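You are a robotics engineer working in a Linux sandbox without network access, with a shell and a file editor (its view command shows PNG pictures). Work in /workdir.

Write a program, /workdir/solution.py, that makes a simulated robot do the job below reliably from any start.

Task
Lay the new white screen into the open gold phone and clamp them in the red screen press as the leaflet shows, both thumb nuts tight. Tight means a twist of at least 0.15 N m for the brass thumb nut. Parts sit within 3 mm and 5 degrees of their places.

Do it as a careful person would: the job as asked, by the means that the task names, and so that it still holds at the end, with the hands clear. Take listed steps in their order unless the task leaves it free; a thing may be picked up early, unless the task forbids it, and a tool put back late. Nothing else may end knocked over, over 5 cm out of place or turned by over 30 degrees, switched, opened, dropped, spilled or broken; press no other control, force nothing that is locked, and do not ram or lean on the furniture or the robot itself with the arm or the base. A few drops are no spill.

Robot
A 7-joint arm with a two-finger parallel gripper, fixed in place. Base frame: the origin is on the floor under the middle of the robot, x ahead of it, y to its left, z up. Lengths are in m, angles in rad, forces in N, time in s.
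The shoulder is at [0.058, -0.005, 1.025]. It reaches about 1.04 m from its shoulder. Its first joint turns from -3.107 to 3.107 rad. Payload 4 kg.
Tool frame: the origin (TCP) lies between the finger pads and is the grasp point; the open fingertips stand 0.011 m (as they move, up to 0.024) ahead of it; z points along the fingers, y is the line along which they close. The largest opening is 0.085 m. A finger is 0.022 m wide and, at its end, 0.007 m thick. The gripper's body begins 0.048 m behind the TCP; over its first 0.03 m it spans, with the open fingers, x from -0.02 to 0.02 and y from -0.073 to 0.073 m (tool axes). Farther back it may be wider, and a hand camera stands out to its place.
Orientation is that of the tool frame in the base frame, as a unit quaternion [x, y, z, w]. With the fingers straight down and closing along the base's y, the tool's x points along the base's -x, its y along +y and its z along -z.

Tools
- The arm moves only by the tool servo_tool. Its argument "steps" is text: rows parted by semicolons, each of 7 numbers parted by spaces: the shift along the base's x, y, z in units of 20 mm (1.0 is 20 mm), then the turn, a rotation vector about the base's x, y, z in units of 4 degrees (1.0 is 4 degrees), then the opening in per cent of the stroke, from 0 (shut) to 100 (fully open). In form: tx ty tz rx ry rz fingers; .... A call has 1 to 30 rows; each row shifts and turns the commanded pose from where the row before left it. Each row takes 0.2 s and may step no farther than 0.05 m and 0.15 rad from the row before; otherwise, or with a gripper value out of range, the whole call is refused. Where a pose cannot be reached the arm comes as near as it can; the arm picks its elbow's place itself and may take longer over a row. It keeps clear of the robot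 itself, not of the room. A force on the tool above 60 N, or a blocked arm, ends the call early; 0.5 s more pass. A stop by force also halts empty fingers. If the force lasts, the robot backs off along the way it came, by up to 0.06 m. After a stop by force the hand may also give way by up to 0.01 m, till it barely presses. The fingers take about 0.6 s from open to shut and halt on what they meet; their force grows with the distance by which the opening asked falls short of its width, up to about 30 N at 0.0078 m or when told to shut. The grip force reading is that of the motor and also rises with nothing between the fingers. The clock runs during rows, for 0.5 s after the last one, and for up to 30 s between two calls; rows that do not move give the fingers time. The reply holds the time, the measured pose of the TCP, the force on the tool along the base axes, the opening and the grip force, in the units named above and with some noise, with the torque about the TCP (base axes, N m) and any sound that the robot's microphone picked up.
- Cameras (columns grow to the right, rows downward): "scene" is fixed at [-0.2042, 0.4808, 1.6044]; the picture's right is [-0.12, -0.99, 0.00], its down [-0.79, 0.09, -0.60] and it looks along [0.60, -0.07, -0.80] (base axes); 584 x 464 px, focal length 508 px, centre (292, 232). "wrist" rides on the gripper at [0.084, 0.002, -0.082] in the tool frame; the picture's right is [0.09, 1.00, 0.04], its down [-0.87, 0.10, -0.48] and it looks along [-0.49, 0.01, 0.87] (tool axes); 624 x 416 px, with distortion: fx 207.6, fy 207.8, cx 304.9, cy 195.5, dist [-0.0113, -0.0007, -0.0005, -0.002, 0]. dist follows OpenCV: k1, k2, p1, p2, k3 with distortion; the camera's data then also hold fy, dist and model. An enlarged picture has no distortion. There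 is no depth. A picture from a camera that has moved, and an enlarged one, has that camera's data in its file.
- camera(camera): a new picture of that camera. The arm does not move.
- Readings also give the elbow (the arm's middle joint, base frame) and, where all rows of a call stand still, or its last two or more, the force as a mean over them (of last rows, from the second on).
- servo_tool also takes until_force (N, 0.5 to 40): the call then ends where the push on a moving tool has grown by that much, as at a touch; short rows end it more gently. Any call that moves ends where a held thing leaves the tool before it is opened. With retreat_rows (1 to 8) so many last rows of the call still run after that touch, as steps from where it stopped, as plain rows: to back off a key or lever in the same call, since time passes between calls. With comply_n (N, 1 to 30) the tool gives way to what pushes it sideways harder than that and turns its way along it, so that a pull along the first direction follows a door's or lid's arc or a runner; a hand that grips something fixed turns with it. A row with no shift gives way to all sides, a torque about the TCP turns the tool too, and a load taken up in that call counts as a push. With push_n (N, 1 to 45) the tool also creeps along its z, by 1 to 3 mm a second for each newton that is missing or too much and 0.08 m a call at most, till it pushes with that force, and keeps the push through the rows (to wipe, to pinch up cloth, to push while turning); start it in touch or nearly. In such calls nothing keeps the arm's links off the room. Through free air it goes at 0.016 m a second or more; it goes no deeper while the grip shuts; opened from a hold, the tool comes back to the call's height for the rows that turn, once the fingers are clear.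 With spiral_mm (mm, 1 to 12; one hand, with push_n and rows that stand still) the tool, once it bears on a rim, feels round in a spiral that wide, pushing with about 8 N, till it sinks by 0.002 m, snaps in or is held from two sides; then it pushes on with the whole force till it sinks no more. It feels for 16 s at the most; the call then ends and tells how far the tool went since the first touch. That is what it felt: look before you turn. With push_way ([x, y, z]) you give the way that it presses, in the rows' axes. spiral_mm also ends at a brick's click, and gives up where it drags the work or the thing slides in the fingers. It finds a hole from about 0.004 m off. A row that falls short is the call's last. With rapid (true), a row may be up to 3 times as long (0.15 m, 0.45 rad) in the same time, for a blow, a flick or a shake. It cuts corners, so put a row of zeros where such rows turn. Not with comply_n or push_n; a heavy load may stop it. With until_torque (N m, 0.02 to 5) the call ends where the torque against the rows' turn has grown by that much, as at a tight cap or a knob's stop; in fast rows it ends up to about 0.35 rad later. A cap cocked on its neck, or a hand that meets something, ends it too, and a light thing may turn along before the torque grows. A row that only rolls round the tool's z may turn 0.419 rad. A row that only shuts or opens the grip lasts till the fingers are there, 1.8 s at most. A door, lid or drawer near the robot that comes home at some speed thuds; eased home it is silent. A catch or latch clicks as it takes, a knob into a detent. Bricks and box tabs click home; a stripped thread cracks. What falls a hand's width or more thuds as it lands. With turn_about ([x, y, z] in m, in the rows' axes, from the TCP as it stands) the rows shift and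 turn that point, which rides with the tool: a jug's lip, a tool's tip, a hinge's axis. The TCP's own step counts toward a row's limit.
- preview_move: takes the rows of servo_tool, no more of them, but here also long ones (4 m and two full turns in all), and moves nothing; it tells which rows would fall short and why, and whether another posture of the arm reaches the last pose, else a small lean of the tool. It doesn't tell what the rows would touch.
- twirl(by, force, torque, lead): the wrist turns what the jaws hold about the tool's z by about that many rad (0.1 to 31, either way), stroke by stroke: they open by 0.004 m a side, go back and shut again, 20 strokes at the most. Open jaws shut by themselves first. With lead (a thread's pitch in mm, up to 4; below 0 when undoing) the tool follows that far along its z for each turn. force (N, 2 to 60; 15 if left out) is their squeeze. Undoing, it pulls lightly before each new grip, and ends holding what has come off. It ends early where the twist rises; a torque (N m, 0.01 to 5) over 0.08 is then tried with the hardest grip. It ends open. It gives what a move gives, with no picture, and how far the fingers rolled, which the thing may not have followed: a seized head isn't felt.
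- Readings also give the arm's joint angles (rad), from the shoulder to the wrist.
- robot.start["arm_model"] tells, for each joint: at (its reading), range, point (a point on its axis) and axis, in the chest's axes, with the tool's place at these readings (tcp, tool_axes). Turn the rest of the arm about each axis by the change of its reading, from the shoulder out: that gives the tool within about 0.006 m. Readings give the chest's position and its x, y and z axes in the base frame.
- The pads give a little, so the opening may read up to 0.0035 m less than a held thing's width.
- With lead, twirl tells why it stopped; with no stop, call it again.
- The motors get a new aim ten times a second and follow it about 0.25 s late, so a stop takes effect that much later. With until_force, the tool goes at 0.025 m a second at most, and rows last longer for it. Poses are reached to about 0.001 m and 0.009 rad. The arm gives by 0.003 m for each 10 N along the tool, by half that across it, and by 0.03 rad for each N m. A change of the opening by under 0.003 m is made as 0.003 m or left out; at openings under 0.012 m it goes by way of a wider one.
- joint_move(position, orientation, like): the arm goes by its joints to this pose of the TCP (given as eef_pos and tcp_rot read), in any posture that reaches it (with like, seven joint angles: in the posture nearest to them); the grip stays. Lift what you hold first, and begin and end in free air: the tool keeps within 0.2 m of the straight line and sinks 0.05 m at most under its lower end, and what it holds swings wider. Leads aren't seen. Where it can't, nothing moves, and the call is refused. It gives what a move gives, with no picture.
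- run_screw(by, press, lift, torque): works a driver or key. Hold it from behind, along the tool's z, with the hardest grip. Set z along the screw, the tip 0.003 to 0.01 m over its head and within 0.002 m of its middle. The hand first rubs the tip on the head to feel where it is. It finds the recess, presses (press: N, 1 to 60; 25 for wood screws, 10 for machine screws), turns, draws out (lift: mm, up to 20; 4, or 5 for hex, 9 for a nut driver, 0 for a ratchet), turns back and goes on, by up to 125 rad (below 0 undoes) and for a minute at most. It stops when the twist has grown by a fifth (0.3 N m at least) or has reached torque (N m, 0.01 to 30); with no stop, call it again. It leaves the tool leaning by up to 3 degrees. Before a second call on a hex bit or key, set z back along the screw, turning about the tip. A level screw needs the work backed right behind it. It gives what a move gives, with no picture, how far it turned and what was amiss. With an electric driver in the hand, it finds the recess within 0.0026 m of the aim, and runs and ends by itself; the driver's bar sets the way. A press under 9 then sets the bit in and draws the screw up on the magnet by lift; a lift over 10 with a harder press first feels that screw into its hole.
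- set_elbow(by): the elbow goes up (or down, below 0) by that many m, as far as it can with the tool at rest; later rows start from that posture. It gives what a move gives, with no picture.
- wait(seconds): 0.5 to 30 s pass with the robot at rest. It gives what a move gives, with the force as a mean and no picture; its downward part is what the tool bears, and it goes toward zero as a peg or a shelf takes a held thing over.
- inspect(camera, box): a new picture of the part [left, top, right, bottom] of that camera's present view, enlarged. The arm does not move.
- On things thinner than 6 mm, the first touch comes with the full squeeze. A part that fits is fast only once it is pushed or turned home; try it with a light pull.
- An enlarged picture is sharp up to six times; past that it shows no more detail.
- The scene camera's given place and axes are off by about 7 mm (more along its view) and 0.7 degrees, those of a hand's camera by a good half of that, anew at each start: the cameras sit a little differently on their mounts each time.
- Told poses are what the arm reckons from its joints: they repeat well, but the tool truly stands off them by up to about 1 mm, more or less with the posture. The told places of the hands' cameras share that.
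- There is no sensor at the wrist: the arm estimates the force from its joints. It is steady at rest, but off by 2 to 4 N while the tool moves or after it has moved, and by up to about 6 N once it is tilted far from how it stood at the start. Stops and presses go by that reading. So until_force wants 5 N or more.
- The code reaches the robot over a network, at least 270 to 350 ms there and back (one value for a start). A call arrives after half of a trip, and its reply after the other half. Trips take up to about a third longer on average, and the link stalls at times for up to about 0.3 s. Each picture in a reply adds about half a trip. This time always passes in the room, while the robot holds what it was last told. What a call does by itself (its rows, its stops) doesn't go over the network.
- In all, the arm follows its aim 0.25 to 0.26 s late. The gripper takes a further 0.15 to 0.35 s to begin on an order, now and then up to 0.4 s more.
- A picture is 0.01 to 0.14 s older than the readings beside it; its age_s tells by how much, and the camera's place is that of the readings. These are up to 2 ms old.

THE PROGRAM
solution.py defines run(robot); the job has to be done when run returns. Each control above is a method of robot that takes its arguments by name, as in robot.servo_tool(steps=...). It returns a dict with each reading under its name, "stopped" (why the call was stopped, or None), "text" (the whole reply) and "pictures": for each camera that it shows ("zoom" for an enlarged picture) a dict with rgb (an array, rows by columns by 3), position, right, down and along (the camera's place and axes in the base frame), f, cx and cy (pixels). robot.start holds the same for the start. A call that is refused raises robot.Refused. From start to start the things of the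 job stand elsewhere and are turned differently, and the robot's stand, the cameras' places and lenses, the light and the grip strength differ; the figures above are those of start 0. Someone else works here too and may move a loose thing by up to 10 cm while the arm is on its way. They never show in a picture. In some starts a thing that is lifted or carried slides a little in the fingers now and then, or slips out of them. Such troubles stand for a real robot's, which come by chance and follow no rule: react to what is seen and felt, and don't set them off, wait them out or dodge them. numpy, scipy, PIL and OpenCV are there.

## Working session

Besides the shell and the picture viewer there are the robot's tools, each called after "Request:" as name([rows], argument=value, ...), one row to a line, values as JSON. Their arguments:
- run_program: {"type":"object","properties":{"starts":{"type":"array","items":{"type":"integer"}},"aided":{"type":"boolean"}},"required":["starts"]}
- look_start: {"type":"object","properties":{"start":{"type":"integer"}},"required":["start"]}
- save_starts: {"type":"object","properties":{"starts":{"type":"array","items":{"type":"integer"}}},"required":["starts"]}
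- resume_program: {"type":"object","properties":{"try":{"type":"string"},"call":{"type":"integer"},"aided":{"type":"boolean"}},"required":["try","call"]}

Start 0 reads:
clock: 0.0
eef_pos: [0.542, 0.0432, 1.0066]
tcp_rot: [0.0, 1.0, 0.0, 0.0]
wrist_force: [0.0, 0.0, 0.0]
moment: [0.0, 0.0, 0.0]
width: 0.0851
grip_force: 0.0
joint angles: [-0.44, 0.614, -0.934, 1.386, 0.49, 1.384, 2.648]
elbow: [0.272, -0.1089, 1.372]
chest position: [-0.0001, -0.0002, 1.0247]
chest axes: [[1.0, -0.0003, 0.0], [0.0003, 1.0, 0.0], [0.0, 0.0, 1.0]]
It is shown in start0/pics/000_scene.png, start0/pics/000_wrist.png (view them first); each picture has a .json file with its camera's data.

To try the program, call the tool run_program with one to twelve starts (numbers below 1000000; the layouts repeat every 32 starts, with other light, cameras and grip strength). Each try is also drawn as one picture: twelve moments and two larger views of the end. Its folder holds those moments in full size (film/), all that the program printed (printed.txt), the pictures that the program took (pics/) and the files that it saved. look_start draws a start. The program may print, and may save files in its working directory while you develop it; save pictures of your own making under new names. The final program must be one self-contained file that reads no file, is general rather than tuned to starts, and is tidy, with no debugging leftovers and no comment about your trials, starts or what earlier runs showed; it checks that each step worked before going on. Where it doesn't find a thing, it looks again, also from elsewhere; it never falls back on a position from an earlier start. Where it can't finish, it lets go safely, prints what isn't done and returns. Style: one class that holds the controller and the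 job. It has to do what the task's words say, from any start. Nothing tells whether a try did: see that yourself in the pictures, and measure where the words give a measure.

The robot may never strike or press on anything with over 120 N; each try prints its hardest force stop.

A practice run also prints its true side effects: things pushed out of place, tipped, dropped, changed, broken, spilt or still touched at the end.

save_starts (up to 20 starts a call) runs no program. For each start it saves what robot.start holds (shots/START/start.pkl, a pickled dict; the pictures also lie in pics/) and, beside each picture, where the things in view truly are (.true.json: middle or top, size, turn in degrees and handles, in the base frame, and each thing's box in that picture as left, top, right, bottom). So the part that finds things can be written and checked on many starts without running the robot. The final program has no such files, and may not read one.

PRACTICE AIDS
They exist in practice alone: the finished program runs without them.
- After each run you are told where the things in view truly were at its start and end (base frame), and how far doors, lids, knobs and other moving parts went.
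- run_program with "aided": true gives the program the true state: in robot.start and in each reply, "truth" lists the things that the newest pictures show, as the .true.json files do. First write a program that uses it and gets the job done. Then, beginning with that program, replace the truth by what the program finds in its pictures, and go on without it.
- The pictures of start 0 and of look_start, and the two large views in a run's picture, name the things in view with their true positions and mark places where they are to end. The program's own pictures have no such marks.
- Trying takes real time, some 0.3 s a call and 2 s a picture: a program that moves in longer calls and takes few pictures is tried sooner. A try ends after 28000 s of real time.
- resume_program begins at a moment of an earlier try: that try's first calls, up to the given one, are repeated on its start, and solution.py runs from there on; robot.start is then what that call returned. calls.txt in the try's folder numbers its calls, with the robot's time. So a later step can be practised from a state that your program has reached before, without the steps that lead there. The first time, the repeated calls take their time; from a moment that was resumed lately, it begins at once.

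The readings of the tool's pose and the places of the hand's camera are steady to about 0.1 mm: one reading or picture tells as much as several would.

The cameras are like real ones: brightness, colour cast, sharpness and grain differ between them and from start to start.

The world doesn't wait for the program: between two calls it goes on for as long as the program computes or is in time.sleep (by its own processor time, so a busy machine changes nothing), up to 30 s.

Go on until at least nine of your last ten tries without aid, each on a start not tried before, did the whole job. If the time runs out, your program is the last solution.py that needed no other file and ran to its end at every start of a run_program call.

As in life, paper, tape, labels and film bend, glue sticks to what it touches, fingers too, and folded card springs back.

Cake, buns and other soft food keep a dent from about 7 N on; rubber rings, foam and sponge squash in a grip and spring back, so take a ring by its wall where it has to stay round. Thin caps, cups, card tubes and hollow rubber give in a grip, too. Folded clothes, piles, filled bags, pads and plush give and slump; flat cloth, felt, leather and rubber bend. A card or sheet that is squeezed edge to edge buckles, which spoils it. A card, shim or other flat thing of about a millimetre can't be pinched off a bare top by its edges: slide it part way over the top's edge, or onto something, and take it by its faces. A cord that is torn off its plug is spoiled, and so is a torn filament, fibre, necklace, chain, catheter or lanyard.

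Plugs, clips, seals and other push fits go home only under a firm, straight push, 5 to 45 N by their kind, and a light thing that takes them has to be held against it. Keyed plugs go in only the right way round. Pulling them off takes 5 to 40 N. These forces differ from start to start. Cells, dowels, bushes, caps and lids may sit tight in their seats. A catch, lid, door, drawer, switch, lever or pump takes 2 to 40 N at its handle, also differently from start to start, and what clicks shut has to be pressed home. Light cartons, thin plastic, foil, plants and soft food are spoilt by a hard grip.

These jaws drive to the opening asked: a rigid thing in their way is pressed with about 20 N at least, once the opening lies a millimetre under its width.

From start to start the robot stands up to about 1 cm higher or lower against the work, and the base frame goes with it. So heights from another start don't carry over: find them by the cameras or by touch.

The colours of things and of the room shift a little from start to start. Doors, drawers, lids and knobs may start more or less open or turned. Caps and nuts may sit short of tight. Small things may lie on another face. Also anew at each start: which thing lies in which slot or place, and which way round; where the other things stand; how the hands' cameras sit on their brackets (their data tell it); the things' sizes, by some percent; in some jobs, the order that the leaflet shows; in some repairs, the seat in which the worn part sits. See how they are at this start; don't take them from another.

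```bash
cd /workdir; ls -laR . | head -50; cat start0/pics/*.json; nproc; free -g; python3 -c "import cv2, numpy, scipy; print(cv2.__version__, numpy.__version__, scipy.__version__)"
```

```text
.:
total 16
drwxr-xr-x  4 agent agent 4096 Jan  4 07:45 .
drwxr-xr-x 22 root  root  4096 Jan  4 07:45 ..
drwxr-xr-x  2 agent agent 4096 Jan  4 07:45 pics
drwxr-xr-x  3 agent agent 4096 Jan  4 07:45 start0

./pics:
total 8
drwxr-xr-x 2 agent agent 4096 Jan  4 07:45 .
drwxr-xr-x 4 agent agent 4096 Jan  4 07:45 ..

./start0:
total 12
drwxr-xr-x 3 agent agent 4096 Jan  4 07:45 .
drwxr-xr-x 4 agent agent 4096 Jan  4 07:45 ..
drwxr-xr-x 2 agent agent 4096 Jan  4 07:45 pics

./start0/pics:
total 852
drwxr-xr-x 2 agent agent   4096 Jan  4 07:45 .
drwxr-xr-x 3 agent agent   4096 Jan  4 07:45 ..
-rw-r--r-- 1 agent agent    198 Jan  1  1970 000_scene.json
-rw-r--r-- 1 agent agent 475297 Jan  1  1970 000_scene.png
-rw-r--r-- 1 agent agent    277 Jan  1  1970 000_wrist.json
-rw-r--r-- 1 agent agent 374733 Jan  1  1970 000_wrist.png
{"position": [-0.2042, 0.4808, 1.6044], "right": [-0.1163, -0.9932, 0.0], "down": [-0.7915, 0.0927, -0.604], "along": [0.5999, -0.0703, -0.797], "f": 508.3, "cx": 292.0, "cy": 232.0, "age_s": 0.051}{"position": [0.4583, 0.0456, 1.0877], "right": [-0.0891, 0.9953, -0.038], "down": [0.8695, 0.0963, 0.4844], "along": [0.4858, 0.0101, -0.874], "f": 207.6, "cx": 304.9, "cy": 195.5, "fy": 207.8, "dist": [-0.0113, -0.0007, -0.0005, -0.002, 0], "model": "radial", "age_s": 0.046}2
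               total        used        free      shared  buff/cache   available
Mem:               3           0           3           0           0           3
Swap:              0           0           0
4.12.0 2.3.5 1.16.1
```

View /workdir/start0/pics/000_scene.png

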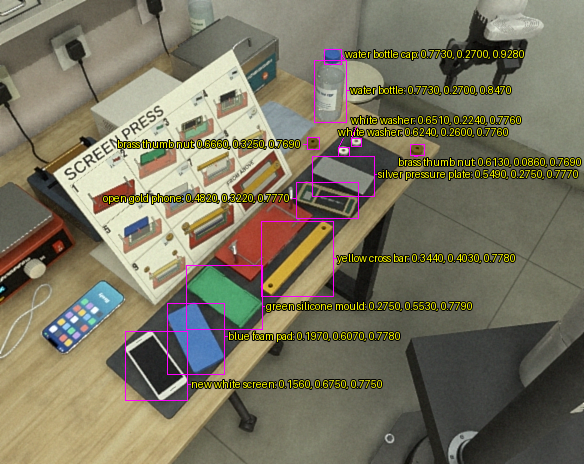

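View /workdir/start0/pics/000_wrist.png

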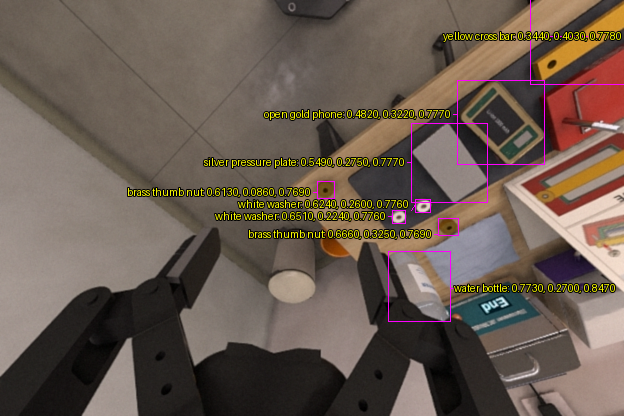

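Request:
save_starts(starts=[0,1,2,3,4,5,6,7,8,9,10,11,12,13,14,15])

```text
shots/0: start.pkl, pics/000_scene.true.json, pics/000_wrist.true.json
shots/1: start.pkl, pics/000_scene.true.json, pics/000_wrist.true.json
shots/2: start.pkl, pics/000_scene.true.json, pics/000_wrist.true.json
shots/3: start.pkl, pics/000_scene.true.json, pics/000_wrist.true.json
shots/4: start.pkl, pics/000_scene.true.json, pics/000_wrist.true.json
shots/5: start.pkl, pics/000_scene.true.json, pics/000_wrist.true.json
shots/6: start.pkl, pics/000_scene.true.json, pics/000_wrist.true.json
shots/7: start.pkl, pics/000_scene.true.json, pics/000_wrist.true.json
shots/8: start.pkl, pics/000_scene.true.json, pics/000_wrist.true.json
shots/9: start.pkl, pics/000_scene.true.json, pics/000_wrist.true.json
shots/10: start.pkl, pics/000_scene.true.json, pics/000_wrist.true.json
shots/11: start.pkl, pics/000_scene.true.json, pics/000_wrist.true.json
shots/12: start.pkl, pics/000_scene.true.json, pics/000_wrist.true.json
shots/13: start.pkl, pics/000_scene.true.json, pics/000_wrist.true.json
shots/14: start.pkl, pics/000_scene.true.json, pics/000_wrist.true.json
shots/15: start.pkl, pics/000_scene.true.json, pics/000_wrist.true.json
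```

Request:
look_start(start=1)

```text
clock: 0.0
eef_pos: [0.4957, 0.0784, 1.0186]
tcp_rot: [0.001, 1.0, 0.0, -0.001]
wrist_force: [0.0, 0.0, 0.0]
moment: [0.0, 0.0, 0.0]
width: 0.0853
grip_force: 0.0
joint angles: [-0.515, 0.604, -1.176, 1.499, 0.559, 1.414, 2.452]
elbow: [0.259, -0.1232, 1.3739]
chest position: [-0.0, 0.0, 1.0248]
chest axes: [[1.0, 0.0, 0.0], [0.0, 1.0, 0.0], [0.0, 0.0, 1.0]]
pictures: runs/002_start1/pics/000_scene.png, runs/002_start1/pics/000_wrist.png
```

```bash
cd /workdir; ls -R shots/0 runs; cat shots/0/pics/000_scene.true.json; echo; cat shots/0/pics/000_wrist.true.json; python3 -c "
import pickle
d=pickle.load(open('shots/0/start.pkl','rb'))
for k,v in d.items():
    if k=='pictures':
        for c,p in v.items(): print(c,{a:(b if a!='rgb' else b.shape) for a,b in p.items()})
    else: print(k,v)
"
```

```text
runs:
002_start1

runs/002_start1:
pics

runs/002_start1/pics:
000_scene.json
000_scene.png
000_wrist.json
000_wrist.png

shots/0:
pics
start.pkl

shots/0/pics:
000_scene.json
000_scene.png
000_scene.true.json
000_wrist.json
000_wrist.png
000_wrist.true.json
{"time_s": 0.0, "things": [{"name": "green silicone mould", "centre": [0.275, 0.553, 0.779], "size": [0.137, 0.062, 0.01], "yaw": 45.0, "tilt": 0, "foot_top_z": [0.774, 0.784], "box": [186, 265, 262, 329]}, {"name": "open gold phone", "centre": [0.482, 0.322, 0.777], "size": [0.124, 0.057, 0.007], "yaw": 61.0, "tilt": 0, "foot_top_z": [0.774, 0.781], "box": [296, 182, 358, 218]}, {"name": "new white screen", "centre": [0.156, 0.675, 0.775], "size": [0.121, 0.054, 0.003], "yaw": 33.0, "tilt": 0, "foot_top_z": [0.774, 0.777], "box": [125, 331, 187, 400]}, {"name": "blue foam pad", "centre": [0.197, 0.607, 0.778], "size": [0.124, 0.057, 0.008], "yaw": 23.0, "tilt": 0, "foot_top_z":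 [0.774, 0.782], "box": [167, 303, 224, 374]}, {"name": "silver pressure plate", "centre": [0.549, 0.275, 0.777], "size": [0.129, 0.059, 0.006], "yaw": -128.0, "tilt": 0, "foot_top_z": [0.774, 0.78], "box": [312, 156, 374, 196]}, {"name": "yellow cross bar", "centre": [0.344, 0.403, 0.778], "size": [0.2, 0.025, 0.008], "yaw": -45.0, "tilt": 0, "foot_top_z": [0.774, 0.782], "box": [261, 221, 333, 296]}, {"name": "white washer", "centre": [0.624, 0.26, 0.776], "size": [0.023, 0.023, 0.005], "yaw": -36.0, "tilt": 0, "foot_top_z": [0.774, 0.779], "box": [338, 147, 349, 156]}, {"name": "white washer", "centre": [0.651, 0.224, 0.776], "size": [0.023, 0.023, 0.005], "yaw": 120.0, "tilt": 0, "foot_top_z": [0.774, 0.779], "box": [351, 138, 361, 146]}, {"name": "brass thumb nut", "centre": [0.666, 0.325, 0.769], "size": [0.029, 0.029, 0.015], "yaw": -169.0, "tilt": 0, "foot_top_z": [0.761, 0.776], "box": [307, 137, 319, 149]}, {"name": "brass thumb nut", "centre": [0.613, 0.086, 0.769], "size": [0.029, 0.029, 0.015], "yaw": -10.0, "tilt": 0, "foot_top_z": [0.761, 0.776], "box": [410, 144, 424, 155]}, {"name": "water bottle cap", "centre": [0.773, 0.27, 0.928], "size": [0.038, 0.037, 0.016], "yaw": -43.0, "tilt": 0, "foot_top_z": [0.92, 0.936], "box": [324, 49, 341, 64]}, {"name": "water bottle", "centre": [0.773, 0.27, 0.847], "size": [0.068, 0.068, 0.172], "yaw": -43.0, "tilt": 0, "foot_top_z": [0.761, 0.933], "box": [314, 60, 346, 122]}]}
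{"time_s": 0.0, "things": [{"name": "green silicone mould", "centre": [0.275, 0.553, 0.779], "size": [0.137, 0.062, 0.01], "yaw": 45.0, "tilt": 0, "foot_top_z": [0.774, 0.784]}, {"name": "open gold phone", "centre": [0.482, 0.322, 0.777], "size": [0.124, 0.057, 0.007], "yaw": 61.0, "tilt": 0, "foot_top_z": [0.774, 0.781], "box": [457, 80, 544, 164]}, {"name": "new white screen", "centre": [0.156, 0.675, 0.775], "size": [0.121, 0.054, 0.003], "yaw": 33.0, "tilt": 0, "foot_top_z": [0.774, 0.777]}, {"name": "blue foam pad", "centre": [0.197, 0.607, 0.778], "size": [0.124, 0.057, 0.008], "yaw": 23.0, "tilt": 0, "foot_top_z": [0.774, 0.782]}, {"name": "silver pressure plate", "centre": [0.549, 0.275, 0.777], "size": [0.129, 0.059, 0.006], "yaw": -128.0, "tilt": 0, "foot_top_z": [0.774, 0.78], "box": [411, 123, 487, 202]}, {"name": "yellow cross bar", "centre": [0.344, 0.403, 0.778], "size": [0.2, 0.025, 0.008], "yaw": -45.0, "tilt": 0, "foot_top_z": [0.774, 0.782], "box": [530, -16, 644, 84]}, {"name": "white washer", "centre": [0.624, 0.26, 0.776], "size": [0.023, 0.023, 0.005], "yaw": -36.0, "tilt": 0, "foot_top_z": [0.774, 0.779], "box": [415, 199, 430, 212]}, {"name": "white washer", "centre": [0.651, 0.224, 0.776], "size": [0.023, 0.023, 0.005], "yaw": 120.0, "tilt": 0, "foot_top_z": [0.774, 0.779], "box": [392, 210, 405, 223]}, {"name": "brass thumb nut", "centre": [0.666, 0.325, 0.769], "size": [0.029, 0.029, 0.015], "yaw": -169.0, "tilt": 0, "foot_top_z": [0.761, 0.776], "box": [438, 218, 458, 235]}, {"name": "brass thumb nut", "centre": [0.613, 0.086, 0.769], "size": [0.029, 0.029, 0.015], "yaw": -10.0, "tilt": 0, "foot_top_z": [0.761, 0.776], "box": [317, 181, 334, 198]}, {"name": "water bottle cap", "centre": [0.773, 0.27, 0.928], "size": [0.038, 0.037, 0.016], "yaw":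 -43.0, "tilt": 0, "foot_top_z": [0.92, 0.936]}, {"name": "water bottle", "centre": [0.773, 0.27, 0.847], "size": [0.068, 0.068, 0.172], "yaw": -43.0, "tilt": 0, "foot_top_z": [0.761, 0.933], "box": [388, 251, 450, 321]}]}stopped None
text clock: 0.0
eef_pos: [0.542, 0.0432, 1.0066]
tcp_rot: [0.0, 1.0, 0.0, 0.0]
wrist_force: [0.0, 0.0, 0.0]
moment: [0.0, 0.0, 0.0]
width: 0.0851
grip_force: 0.0
joint angles: [-0.44, 0.614, -0.934, 1.386, 0.49, 1.384, 2.648]
elbow: [0.272, -0.1089, 1.372]
chest position: [-0.0001, -0.0002, 1.0247]
chest axes: [[1.0, -0.0003, 0.0], [0.0003, 1.0, 0.0], [0.0, 0.0, 1.0]]
clock 0.0
eef_pos [0.542, 0.0432, 1.0066]
tcp_rot [0.0, 1.0, 0.0, 0.0]
wrist_force [0.0, 0.0, 0.0]
moment [0.0, 0.0, 0.0]
width 0.0851
grip_force 0.0
joint angles [-0.44, 0.614, -0.934, 1.386, 0.49, 1.384, 2.648]
elbow [0.272, -0.1089, 1.372]
chest position [-0.0001, -0.0002, 1.0247]
chest axes [[1.0, -0.0003, 0.0], [0.0003, 1.0, 0.0], [0.0, 0.0, 1.0]]
scene {'position': array([-0.2042,  0.4808,  1.6044]), 'right': array([-0.1163, -0.9932,  0.    ]), 'down': array([-0.7915,  0.0927, -0.604 ]), 'along': array([ 0.5999, -0.0703, -0.797 ]), 'f': 508.3, 'cx': 292.0, 'cy': 232.0, 'age_s': 0.051, 'rgb': (464, 584, 3)}
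wrist {'position': array([0.4583, 0.0456, 1.0877]), 'right': array([-0.0891,  0.9953, -0.038 ]), 'down': array([0.8695, 0.0963, 0.4844]), 'along': array([ 0.4858,  0.0101, -0.874 ]), 'f': 207.6, 'cx': 304.9, 'cy': 195.5, 'fy': 207.8, 'dist': array([-0.0113, -0.0007, -0.0005, -0.002 ,  0.    ]), 'model': 'radial', 'age_s': 0.046, 'rgb': (416, 624, 3)}
arm_model {'at': [-0.44035, 0.61401, -0.93358, 1.38562, 0.49079, 1.38317, 2.64732], 'range': [[-3.05433, 3.05433], [-2.19911, 2.19911], [-3.05433, 3.05433], [0.03491, 2.53073], [-3.05433, 3.05433], [-2.04204, 2.04204], [-3.05433, 3.05433]], 'point': [[0.06, 0.0, -0.1284], [0.0577, -0.0049, 0.0], [0.1646, -0.0623, 0.1719], [0.2721, -0.1087, 0.3469], [0.4503, -0.0064, 0.3109], [0.5418, 0.043, 0.2912], [0.5417, 0.0432, 0.1237]], 'axis': [[0.0, 0.0, 1.0], [0.4262, 0.9046, 0.0], [-0.5212, 0.2456, -0.8173], [-0.3407, 0.8182, 0.4631], [-0.8651, -0.4657, 0.1865], [-0.474, 0.8805, 0.0], [0.0, 0.0, 1.0]], 'slides': [False, False, False, False, False, False, False], 'tcp': [0.5417, 0.0432, -0.0183], 'tool_axes': [[-1.0, 0.0004, 0.0], [0.0004, 1.0, 0.0], [0.0, 0.0, -1.0]]}
```

View /workdir/runs/002_start1/pics/000_scene.png

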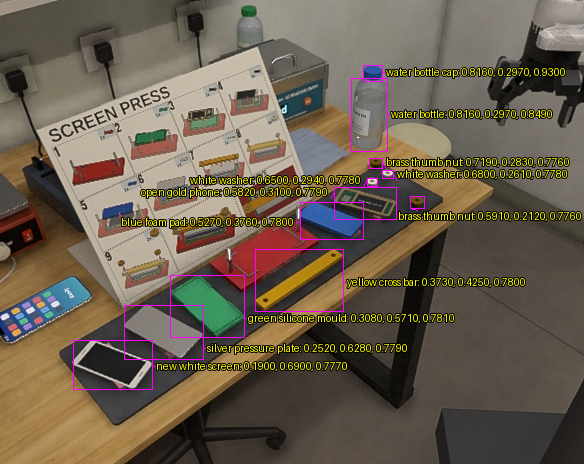

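Request:
save_starts(starts=[16,17,18,19,20,21,22,23,24,25,26,27,28,29,30,31])

```text
shots/16: start.pkl, pics/000_scene.true.json, pics/000_wrist.true.json
shots/17: start.pkl, pics/000_scene.true.json, pics/000_wrist.true.json
shots/18: start.pkl, pics/000_scene.true.json, pics/000_wrist.true.json
shots/19: start.pkl, pics/000_scene.true.json, pics/000_wrist.true.json
shots/20: start.pkl, pics/000_scene.true.json, pics/000_wrist.true.json
shots/21: start.pkl, pics/000_scene.true.json, pics/000_wrist.true.json
shots/22: start.pkl, pics/000_scene.true.json, pics/000_wrist.true.json
shots/23: start.pkl, pics/000_scene.true.json, pics/000_wrist.true.json
shots/24: start.pkl, pics/000_scene.true.json, pics/000_wrist.true.json
shots/25: start.pkl, pics/000_scene.true.json, pics/000_wrist.true.json
shots/26: start.pkl, pics/000_scene.true.json, pics/000_wrist.true.json
shots/27: start.pkl, pics/000_scene.true.json, pics/000_wrist.true.json
shots/28: start.pkl, pics/000_scene.true.json, pics/000_wrist.true.json
shots/29: start.pkl, pics/000_scene.true.json, pics/000_wrist.true.json
shots/30: start.pkl, pics/000_scene.true.json, pics/000_wrist.true.json
shots/31: start.pkl, pics/000_scene.true.json, pics/000_wrist.true.json
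```

```bash
cd /workdir; mkdir -p dev v; cat > dev/mont.py <<'E'
import pickle,numpy as np,cv2
for k in range(4):
    ims=[]
    for s in range(k*8,k*8+8):
        d=pickle.load(open(f'shots/{s}/start.pkl','rb'))
        im=d['pictures']['scene']['rgb'][:,:,::-1].copy()
        cv2.putText(im,str(s),(5,25),0,0.9,(0,255,255),2)
        ims.append(im)
    ims.append(np.zeros_like(im))
    cv2.imwrite(f'v/m{k}.png',np.vstack([np.hstack(ims[i:i+3]) for i in (0,3,6)]))
E
python3 dev/mont.py
```

```text
(no output)
```

View /workdir/v/m0.png

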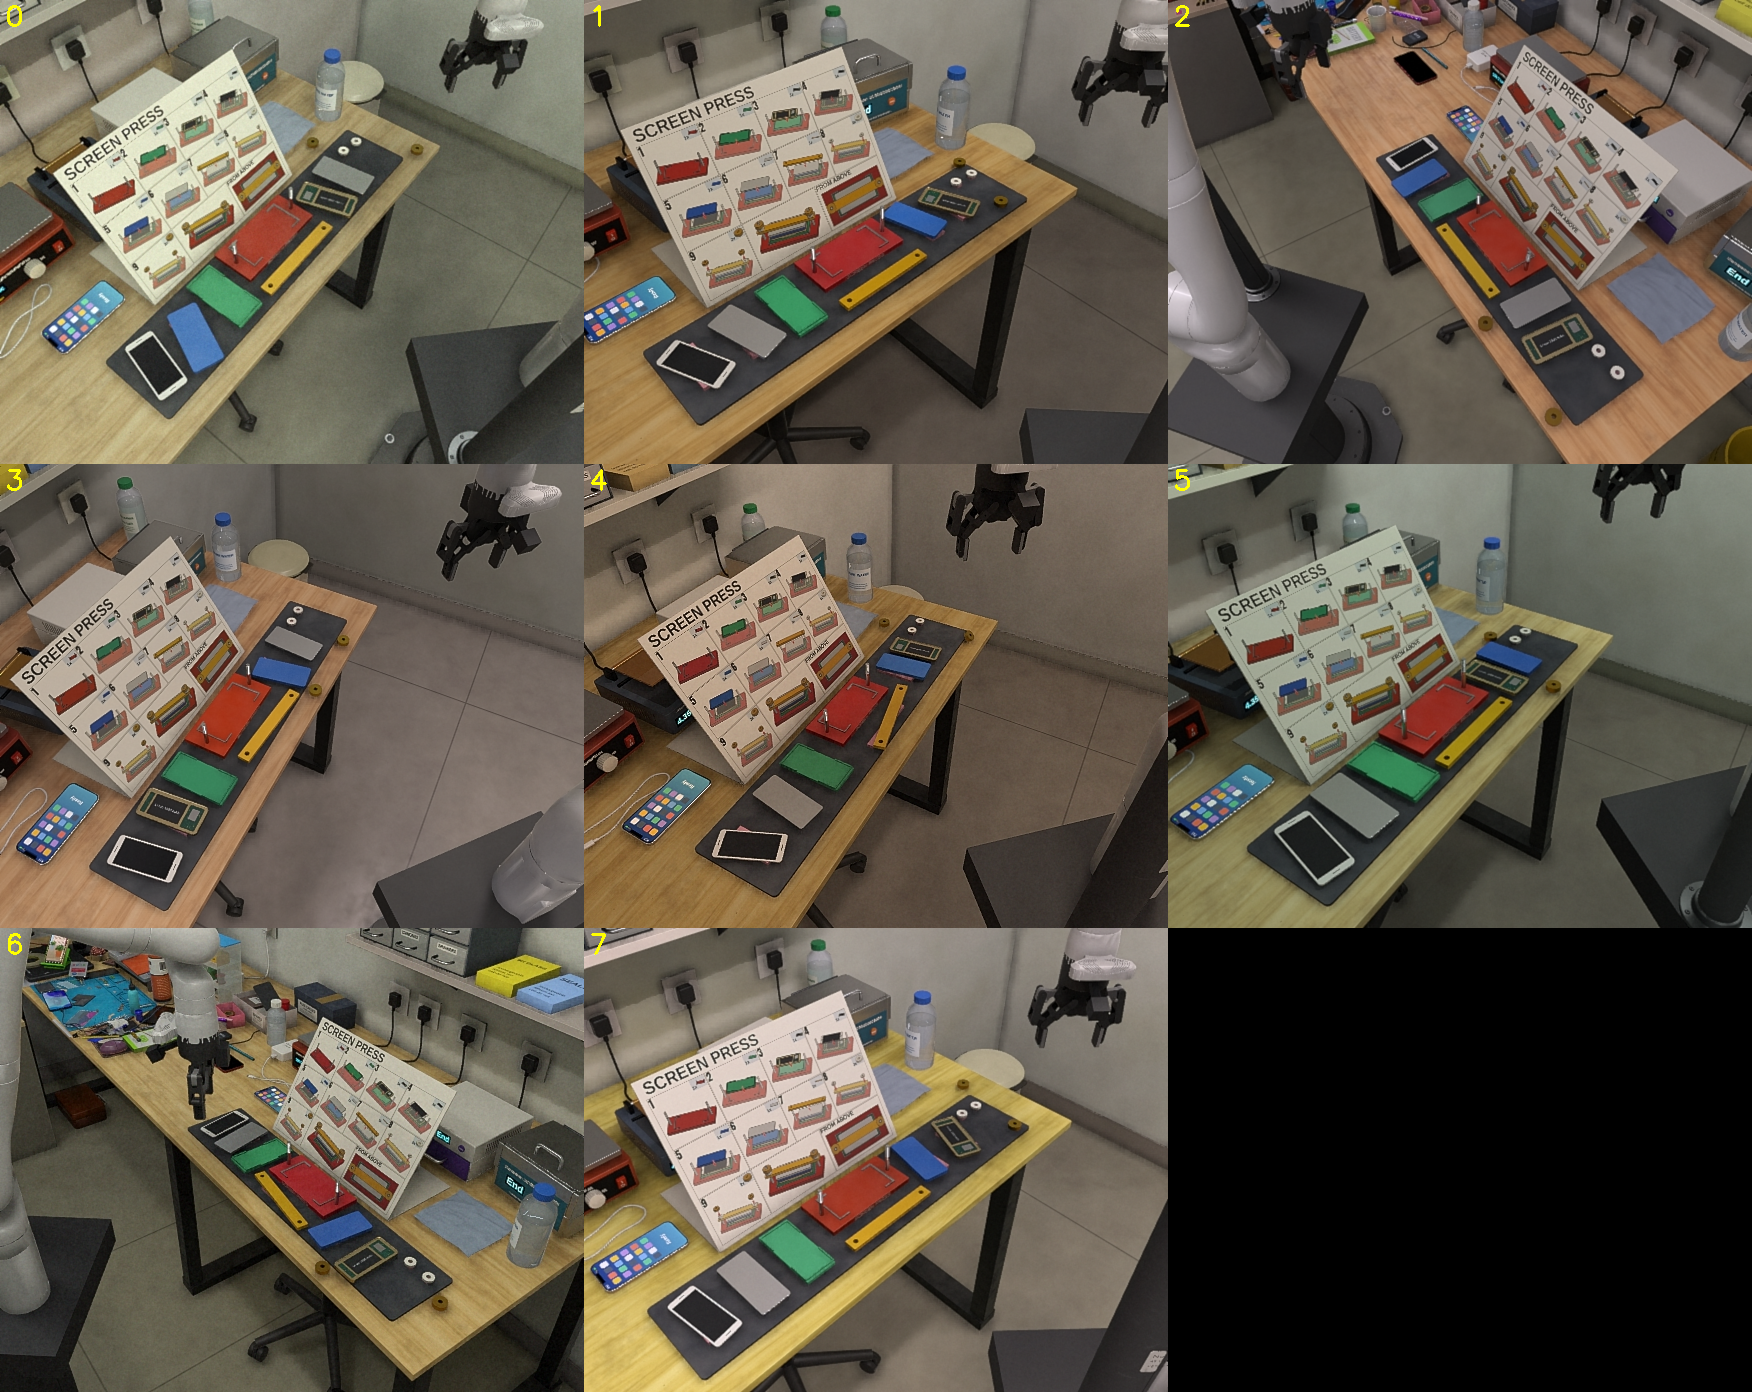

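View /workdir/v/m1.png

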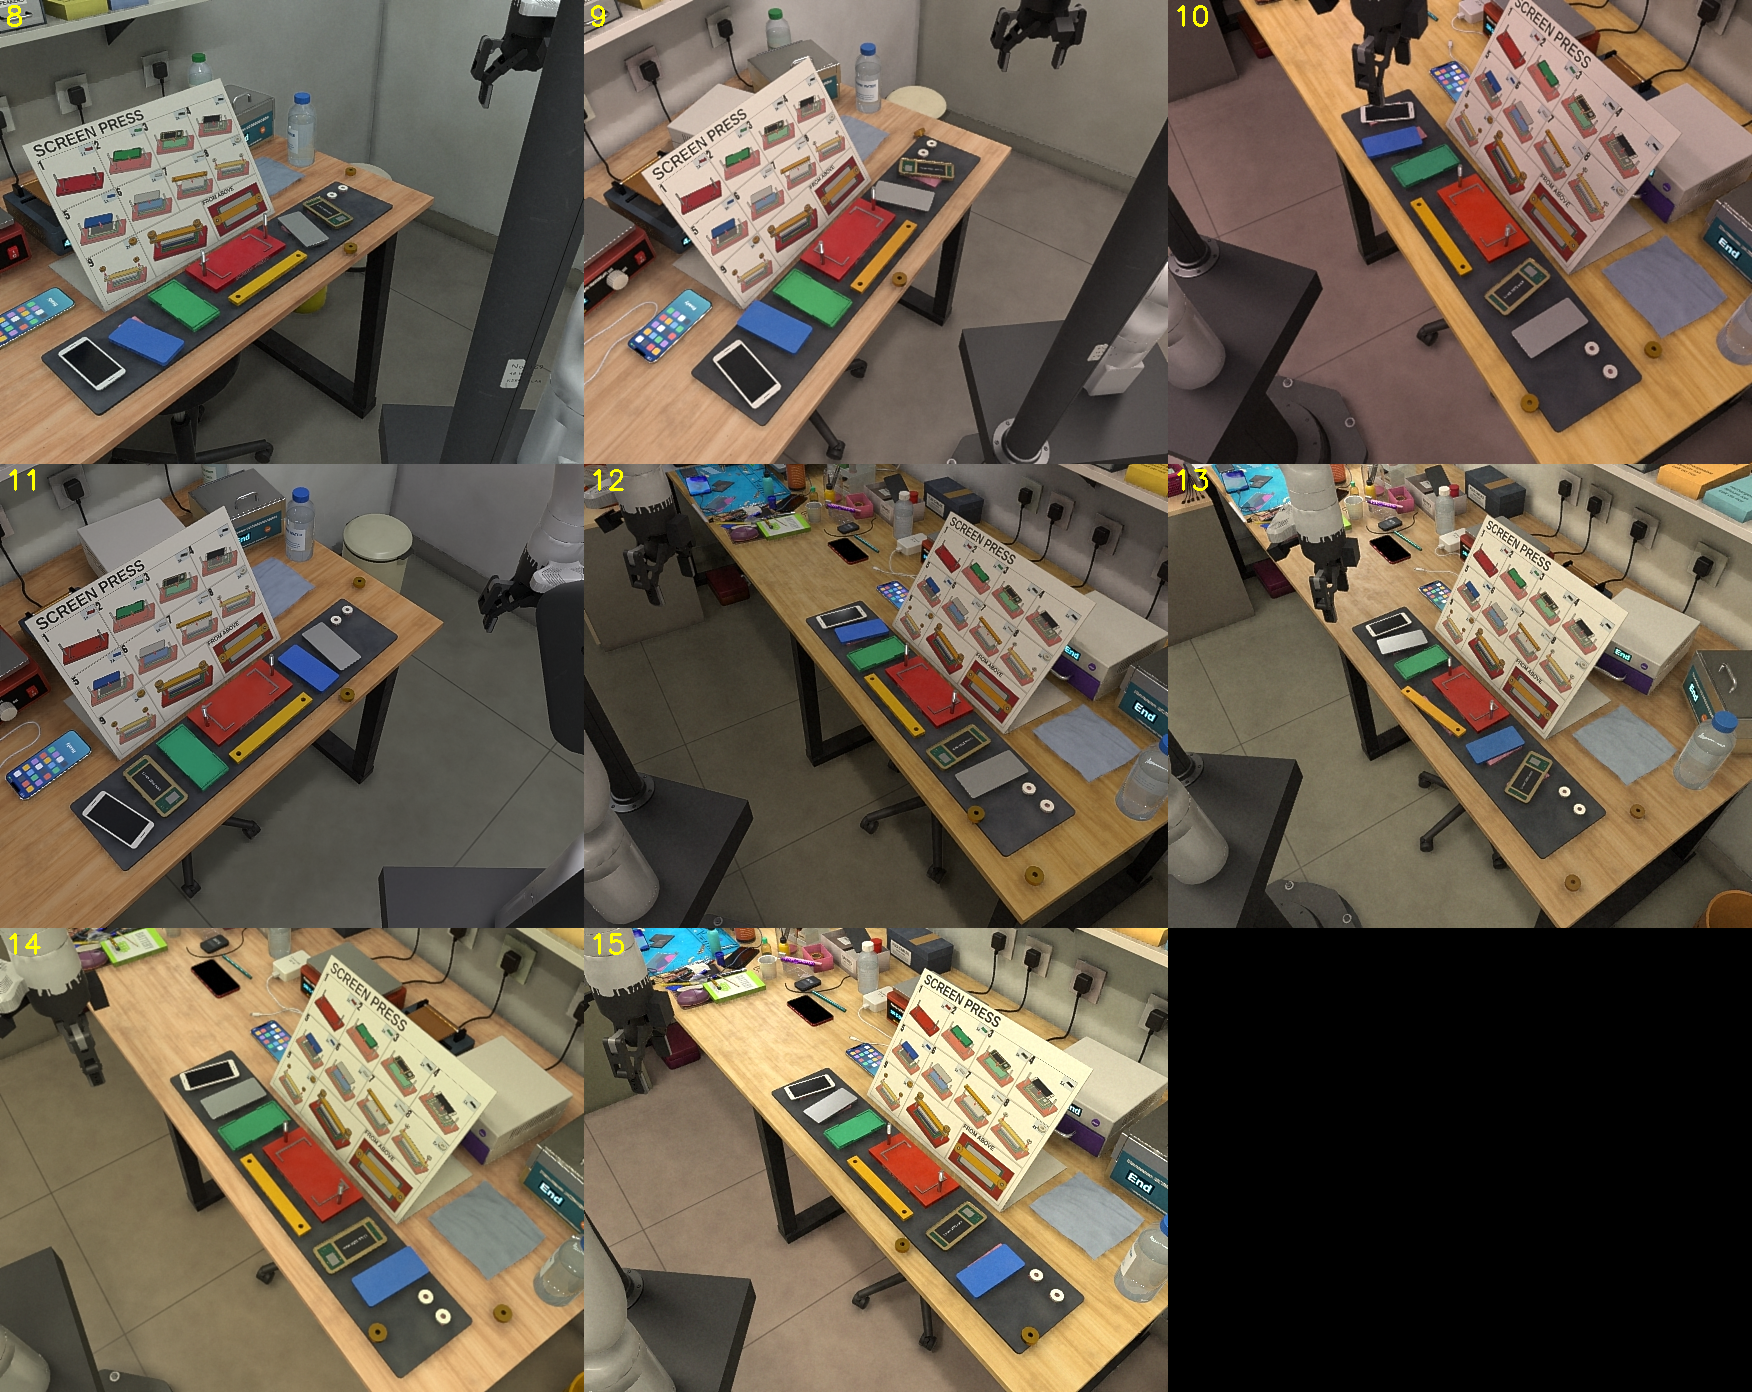

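```bash
cd /workdir; cat > dev/tr.py <<'E'
import json,pickle,numpy as np
for s in range(32):
    t=json.load(open(f'shots/{s}/pics/000_scene.true.json'))['things']
    d=pickle.load(open(f'shots/{s}/start.pkl','rb'))
    print(s,d['eef_pos'],d['pictures']['scene']['position'],d['pictures']['scene']['f'],d['pictures']['wrist']['f'], np.round(d['pictures']['wrist']['position']-np.array(d['eef_pos']),3), d['pictures']['wrist']['along'])
    if s<4:
      for x in t: print('    ',x['name'],x['centre'],x['size'],x['yaw'],x['tilt'],x['foot_top_z'],{k:v for k,v in x.items() if k not in('name','centre','size','yaw','tilt','foot_top_z','box')})
import collections
S=collections.defaultdict(list)
for s in range(32):
    for x in json.load(open(f'shots/{s}/pics/000_scene.true.json'))['things']:
        S[x['name']].append(x['size']+[x['tilt']]+x['centre'])
for k,v in S.items(): print(k,len(v),np.min(v,0),np.max(v,0))
E
python3 dev/tr.py
cat > solution.py <<'E'
import numpy as np
from scipy.spatial.transform import Rotation as Ro
def run(robot):
    r=robot.inspect(camera='scene',box=[50,40,300,310])
    r=robot.inspect(camera='scene',box=[200,180,340,300])
    print(r['text'])
    # hand over the press, camera towards the leaflet
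    def pose(yaw): return (Ro.from_euler('z',yaw,degrees=True)*Ro.from_quat([0,1,0,0])).as_quat().tolist()
    r=robot.joint_move(position=[0.39,0.44,0.98],orientation=pose(45)); print(r['text'])
    r=robot.camera(camera='wrist'); print(r['text'])
    robot.inspect(camera='wrist',box=[150,50,470,263])
    q=(Ro.from_euler('z',45,degrees=True)*Ro.from_euler('y',-35,degrees=True)*Ro.from_quat([0,1,0,0])).as_quat().tolist()
    r=robot.joint_move(position=[0.39,0.44,1.1],orientation=q); print(r['text'])
    r=robot.camera(camera='wrist')
    robot.inspect(camera='wrist',box=[100,0,330,153])
    robot.inspect(camera='wrist',box=[300,0,530,153])
    robot.inspect(camera='wrist',box=[100,100,330,253])
    robot.inspect(camera='wrist',box=[300,100,530,253])
    r=robot.servo_tool(steps='0 0 1 0 0 0 100'); print(r['text'], r.keys(), r['pictures'].keys())
E
```

```text
0 [0.542, 0.0432, 1.0066] [-0.2042  0.4808  1.6044] 508.3 207.6 [-0.084  0.002  0.081] [ 0.4858  0.0101 -0.874 ]
     green silicone mould [0.275, 0.553, 0.779] [0.137, 0.062, 0.01] 45.0 0 [0.774, 0.784] {}
     open gold phone [0.482, 0.322, 0.777] [0.124, 0.057, 0.007] 61.0 0 [0.774, 0.781] {}
     new white screen [0.156, 0.675, 0.775] [0.121, 0.054, 0.003] 33.0 0 [0.774, 0.777] {}
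     blue foam pad [0.197, 0.607, 0.778] [0.124, 0.057, 0.008] 23.0 0 [0.774, 0.782] {}
     silver pressure plate [0.549, 0.275, 0.777] [0.129, 0.059, 0.006] -128.0 0 [0.774, 0.78] {}
     yellow cross bar [0.344, 0.403, 0.778] [0.2, 0.025, 0.008] -45.0 0 [0.774, 0.782] {}
     white washer [0.624, 0.26, 0.776] [0.023, 0.023, 0.005] -36.0 0 [0.774, 0.779] {}
     white washer [0.651, 0.224, 0.776] [0.023, 0.023, 0.005] 120.0 0 [0.774, 0.779] {}
     brass thumb nut [0.666, 0.325, 0.769] [0.029, 0.029, 0.015] -169.0 0 [0.761, 0.776] {}
     brass thumb nut [0.613, 0.086, 0.769] [0.029, 0.029, 0.015] -10.0 0 [0.761, 0.776] {}
     water bottle cap [0.773, 0.27, 0.928] [0.038, 0.037, 0.016] -43.0 0 [0.92, 0.936] {}
     water bottle [0.773, 0.27, 0.847] [0.068, 0.068, 0.172] -43.0 0 [0.761, 0.933] {}
1 [0.4957, 0.0784, 1.0186] [-0.3276  0.4034  1.493 ] 606.7 208.3 [-0.078 -0.001  0.078] [ 0.4286  0.0087 -0.9034]
     green silicone mould [0.308, 0.571, 0.781] [0.122, 0.055, 0.009] 46.0 0 [0.776, 0.785] {}
     open gold phone [0.582, 0.31, 0.779] [0.11, 0.051, 0.007] 68.0 0 [0.776, 0.783] {}
     new white screen [0.19, 0.69, 0.777] [0.108, 0.048, 0.002] 69.0 0 [0.776, 0.778] {}
     blue foam pad [0.527, 0.376, 0.78] [0.11, 0.051, 0.007] 60.0 0 [0.776, 0.784] {}
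     silver pressure plate [0.252, 0.628, 0.779] [0.114, 0.052, 0.006] 61.0 0 [0.776, 0.782] {}
     yellow cross bar [0.373, 0.425, 0.78] [0.178, 0.022, 0.007] -44.0 0 [0.776, 0.783] {}
     white washer [0.65, 0.294, 0.778] [0.021, 0.021, 0.005] 148.0 0 [0.776, 0.781] {}
     white washer [0.68, 0.261, 0.778] [0.021, 0.021, 0.005] 150.0 0 [0.776, 0.781] {}
     brass thumb nut [0.591, 0.212, 0.776] [0.026, 0.026, 0.013] 75.0 0 [0.769, 0.782] {}
     brass thumb nut [0.719, 0.283, 0.776] [0.026, 0.026, 0.013] 141.0 0 [0.769, 0.782] {}
     water bottle cap [0.816, 0.297, 0.93] [0.038, 0.037, 0.016] -62.0 0 [0.922, 0.938] {}
     water bottle [0.816, 0.297, 0.849] [0.068, 0.068, 0.172] -62.0 0 [0.763, 0.935] {}
2 [0.0248, 0.4325, 1.0867] [ 0.5068 -0.1864  1.6284] 485.0 205.9 [-0.08   0.005  0.079] [ 0.4674  0.0486 -0.8827]
     green silicone mould [0.267, 0.47, 0.787] [0.136, 0.062, 0.01] 50.0 0 [0.782, 0.792] {}
     open gold phone [0.557, 0.215, 0.786] [0.124, 0.057, 0.007] 42.0 0 [0.782, 0.79] {}
     new white screen [0.132, 0.58, 0.784] [0.12, 0.053, 0.003] 56.0 0 [0.782, 0.785] {}
     blue foam pad [0.178, 0.51, 0.786] [0.124, 0.057, 0.008] -124.0 0 [0.782, 0.791] {}
     silver pressure plate [0.503, 0.276, 0.785] [0.128, 0.059, 0.006] -135.0 0 [0.782, 0.789] {}
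     yellow cross bar [0.348, 0.329, 0.786] [0.199, 0.025, 0.008] -40.0 0 [0.782, 0.791] {}
     white washer [0.633, 0.215, 0.785] [0.023, 0.023, 0.005] 155.0 0 [0.782, 0.787] {}
     white washer [0.67, 0.184, 0.785] [0.023, 0.023, 0.005] -42.0 0 [0.782, 0.787] {}
     brass thumb nut [0.422, 0.207, 0.777] [0.029, 0.029, 0.015] -152.0 0 [0.77, 0.784] {}
     brass thumb nut [0.578, 0.078, 0.777] [0.029, 0.029, 0.015] 158.0 0 [0.77, 0.784] {}
3 [0.4789, -0.0803, 1.0871] [-0.0493  0.47    1.6105] 500.4 178.4 [-0.085 -0.005  0.084] [ 0.3724 -0.0395 -0.9273]
     green silicone mould [0.453, 0.441, 0.77] [0.133, 0.06, 0.01] 41.0 0 [0.765, 0.775] {}
     open gold phone [0.406, 0.504, 0.769] [0.121, 0.055, 0.007] -133.0 0 [0.765, 0.772] {}
     new white screen [0.34, 0.568, 0.767] [0.118, 0.052, 0.003] 51.0 0 [0.765, 0.768] {}
     blue foam pad [0.64, 0.201, 0.769] [0.121, 0.055, 0.008] -129.0 0 [0.765, 0.773] {}
     silver pressure plate [0.713, 0.142, 0.768] [0.125, 0.057, 0.006] -142.0 0 [0.765, 0.771] {}
     yellow cross bar [0.519, 0.274, 0.769] [0.195, 0.025, 0.008] 127.0 0 [0.765, 0.773] {}
     white washer [0.784, 0.118, 0.768] [0.023, 0.023, 0.005] 140.0 0 [0.765, 0.77] {}
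     white washer [0.816, 0.088, 0.768] [0.023, 0.023, 0.005] -66.0 0 [0.765, 0.77] {}
     brass thumb nut [0.683, 0.028, 0.76] [0.029, 0.029, 0.014] 73.0 0 [0.753, 0.767] {}
     brass thumb nut [0.57, 0.15, 0.76] [0.029, 0.029, 0.014] 156.0 0 [0.753, 0.767] {}
4 [0.4469, 0.1072, 1.1183] [-0.2343  0.4757  1.4748] 506.4 179.6 [-0.085 -0.002  0.082] [ 0.3792 -0.0165 -0.9252]
5 [0.4554, 0.0622, 1.0847] [-0.367   0.6025  1.3949] 550.7 193.1 [-0.077 -0.002  0.078] [ 0.4524  0.0145 -0.8917]
6 [0.3772, 0.2559, 1.0207] [ 0.5884 -0.7681  1.663 ] 637.4 206.5 [-0.081 -0.001  0.083] [ 0.3577  0.0513 -0.9324]
7 [0.5404, 0.0587, 1.0155] [-0.3203  0.4017  1.5333] 598.0 204.6 [-0.076  0.     0.08 ] [ 0.4309 -0.0076 -0.9023]
8 [0.4474, 0.0236, 1.1059] [-0.3874  0.3409  1.4252] 565.8 190.8 [-0.082  0.006  0.081] [ 0.4631  0.0099 -0.8863]
9 [0.4522, 0.0829, 1.1087] [-0.3182  0.424   1.5777] 516.5 206.9 [-0.075 -0.     0.074] [ 0.4087  0.014  -0.9125]
10 [0.2798, 0.3521, 1.0956] [ 0.5696 -0.2168  1.6176] 585.4 175.3 [-0.08   0.001  0.08 ] [ 0.4546 -0.0288 -0.8902]
11 [0.4593, 0.0151, 1.0266] [-0.1513  0.3711  1.6753] 564.8 170.8 [-0.083 -0.003  0.08 ] [ 0.3714  0.0481 -0.9272]
12 [0.0123, 0.3759, 1.0807] [ 0.5366 -0.2453  1.5492] 508.6 214.1 [-0.082  0.001  0.077] [ 0.4593 -0.0029 -0.8883]
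13 [0.2565, 0.3817, 1.017] [ 0.5356 -0.3331  1.5666] 496.5 208.1 [-0.078  0.001  0.081] [ 0.437   0.0423 -0.8984]
14 [0.3499, 0.2506, 1.1004] [ 0.333  -0.411   1.6969] 564.3 221.7 [-0.08  -0.001  0.077] [ 0.3688 -0.07   -0.9268]
15 [0.0246, 0.3759, 1.0602] [ 0.4179 -0.2487  1.5604] 534.0 187.6 [-0.082 -0.002  0.083] [ 0.4299 -0.0217 -0.9026]
16 [0.1428, 0.4496, 1.017] [ 0.4753 -0.1925  1.6283] 580.6 180.6 [-0.085 -0.     0.082] [ 0.4325 -0.0207 -0.9014]
17 [0.1622, 0.4306, 1.066] [ 0.6785 -0.2934  1.4875] 599.5 253.7 [-0.084 -0.004  0.083] [ 0.3554  0.067  -0.9324]
18 [0.4428, 0.3145, 1.0643] [-0.3516  0.4817  1.3872] 614.2 210.4 [-0.079  0.005  0.081] [ 0.5034  0.0501 -0.8626]
19 [0.4154, 0.1978, 1.0397] [-0.5965  0.3653  1.6252] 637.4 188.7 [-0.083 -0.004  0.079] [ 0.4078 -0.0208 -0.9128]
20 [0.2559, 0.3815, 1.0777] [ 0.614  -0.3965  1.9183] 637.4 185.6 [-0.081  0.001  0.08 ] [ 0.3656 -0.0373 -0.93  ]
21 [0.4307, -0.0076, 1.098] [-0.3318  0.4448  1.4564] 581.4 243.6 [-0.075 -0.004  0.077] [ 0.3788  0.0152 -0.9254]
22 [0.4489, 0.0961, 1.0631] [-0.386   0.2931  1.4537] 623.2 216.2 [-0.076 -0.004  0.083] [ 0.3672 -0.0216 -0.9299]
23 [0.3417, 0.3078, 1.0548] [-0.3721  0.503   1.3944] 569.0 207.1 [-0.078  0.007  0.081] [ 0.4479 -0.0617 -0.8919]
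24 [0.1967, 0.3755, 0.9978] [ 0.6471 -0.2902  1.4298] 495.8 190.8 [-0.077 -0.004  0.083] [ 0.4711 -0.022  -0.8818]
25 [0.2785, 0.3655, 1.0917] [ 0.7316 -0.3469  1.3906] 604.0 205.2 [-0.08  -0.005  0.081] [ 0.4481 -0.0359 -0.8933]
26 [0.2048, 0.4111, 1.0701] [-0.3199  0.3457  1.5403] 601.6 192.5 [-0.074  0.002  0.077] [ 0.4241  0.0507 -0.9042]
27 [0.3907, 0.2427, 1.11] [-0.6741  0.509   1.5439] 637.4 199.5 [-0.081  0.002  0.08 ] [ 0.3721 -0.0019 -0.9282]
28 [0.16, 0.4309, 1.0448] [ 0.5092 -0.1224  1.6472] 494.3 196.4 [-0.083 -0.001  0.08 ] [ 0.4171 -0.0649 -0.9065]
29 [0.4058, 0.1585, 1.0232] [-0.2085  0.4267  1.6573] 529.6 196.3 [-0.079 -0.003  0.083] [ 0.411   0.0513 -0.9102]
30 [0.1888, 0.326, 1.1066] [ 0.387  -0.224   1.5913] 557.8 178.8 [-0.081  0.006  0.084] [ 0.3758  0.0036 -0.9267]
31 [0.4601, 0.0094, 1.0322] [-0.0518  0.3189  1.6542] 497.0 166.0 [-0.077  0.007  0.081] [ 0.3599  0.016  -0.9329]Traceback (most recent call last):
  File "/workdir/dev/tr.py", line 12, in <module>
    S[x['name']].append(x['size']+[x['tilt']]+x['centre'])
                        ~^^^^^^^^
KeyError: 'size'
```

Request:
run_program(starts=[0], aided=true)

```text
start 0: the program ran to its end; ended at 11 s after 12 calls; force stops 0; side effects: none; picture: runs/004_start0/film.png
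truly, at the start (base frame, m): green silicone mould middle [0.275, 0.553, 0.779], turned 45.0 degrees; open gold phone middle [0.482, 0.322, 0.777], turned 61.0 degrees; new white screen middle [0.156, 0.675, 0.775], turned 33.0 degrees; blue foam pad middle [0.197, 0.607, 0.778], turned 23.0 degrees; silver pressure plate middle [0.549, 0.275, 0.777], turned -128.0 degrees; yellow cross bar middle [0.344, 0.403, 0.778], turned -45.0 degrees; white washer middle [0.624, 0.26, 0.776], turned -36.0 degrees; white washer middle [0.651, 0.224, 0.776], turned 120.0 degrees; brass thumb nut middle [0.666, 0.325, 0.769], turned -169.0 degrees; brass thumb nut middle [0.613, 0.086, 0.769], turned -10.0 degrees; water bottle cap middle [0.773, 0.27, 0.928], turned -43.0 degrees; water bottle middle [0.773, 0.27, 0.847], turned -43.0 degrees
truly, at the end (base frame, m): green silicone mould middle [0.275, 0.553, 0.779], turned 45.0 degrees; open gold phone middle [0.482, 0.322, 0.777], turned 61.0 degrees; new white screen middle [0.156, 0.675, 0.775], turned 33.0 degrees; blue foam pad middle [0.197, 0.607, 0.778], turned 23.0 degrees; silver pressure plate middle [0.549, 0.275, 0.777], turned -128.0 degrees; yellow cross bar middle [0.344, 0.403, 0.778], turned -45.0 degrees; white washer middle [0.624, 0.26, 0.776], turned -36.0 degrees; white washer middle [0.651, 0.224, 0.776], turned 120.0 degrees; brass thumb nut middle [0.666, 0.325, 0.769], turned -169.0 degrees; brass thumb nut middle [0.613, 0.086, 0.769], turned -10.0 degrees; leaflet middle [0.493, 0.602, 0.894], turned -45.0 degrees; red screen press middle [0.404, 0.464, 0.806], turned -45.0 degrees; long black board middle [0.384, 0.444, 0.768], turned -45.0 degrees
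truly, parts that move: UV lamp start key slides from 0 (shut) to 1 (open) mm: -0 at the start, -0 to -0 on the way, -0 at the end
3.87 times; it has an f, cx and cy of its own
clock: 4.0
eef_pos: [0.3901, 0.44, 0.9801]
tcp_rot: [-0.382, 0.924, -0.002, 0.0]
wrist_force: [-0.3, -0.5, -0.2]
moment: [0.02, 0.07, -0.01]
width: 0.0851
grip_force: 0.0
joint angles: [0.426, 0.915, -1.229, 1.168, 0.845, 1.569, 2.45]
elbow: [0.3639, 0.1281, 1.2861]
chest position: [-0.0001, -0.0002, 1.0247]
chest axes: [[1.0, 0.0001, 0.0], [-0.0001, 1.0, 0.0], [0.0, 0.0, 1.0]]
taken
clock: 7.7
eef_pos: [0.3898, 0.4401, 1.1001]
tcp_rot: [-0.364, 0.882, 0.114, 0.276]
wrist_force: [0.2, -1.4, 1.2]
moment: [0.07, 0.19, 0.08]
width: 0.0851
grip_force: 0.2
joint angles: [0.073, 0.504, -1.401, 1.642, 0.977, 1.009, 2.225]
elbow: [0.2581, 0.0039, 1.3961]
chest position: [-0.0001, -0.0002, 1.0247]
chest axes: [[1.0, 0.0, 0.0], [0.0, 1.0, 0.0], [0.0, 0.0, 1.0]]
clock: 11.1
eef_pos: [0.39, 0.4398, 1.12]
tcp_rot: [-0.365, 0.881, 0.116, 0.277]
wrist_force: [-0.9, -3.0, 0.9]
moment: [0.38, 0.09, 0.22]
width: 0.0851
grip_force: 0.2
joint angles: [0.063, 0.494, -1.426, 1.592, 0.944, 1.052, 2.269]
elbow: [0.254, 0.002, 1.398]
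joints allow a turn about the tool's z of: [5.934, -0.873]
chest position: [-0.0001, -0.0002, 1.0247]
chest axes: [[1.0, 0.0, 0.0], [0.0, 1.0, 0.0], [0.0, 0.0, 1.0]] dict_keys(['stopped', 'text', 'clock', 'eef_pos', 'tcp_rot', 'wrist_force', 'moment', 'width', 'grip_force', 'joint angles', 'elbow', "joints allow a turn about the tool's z of", 'chest position', 'chest axes', 'truth', 'pictures']) dict_keys([])
```

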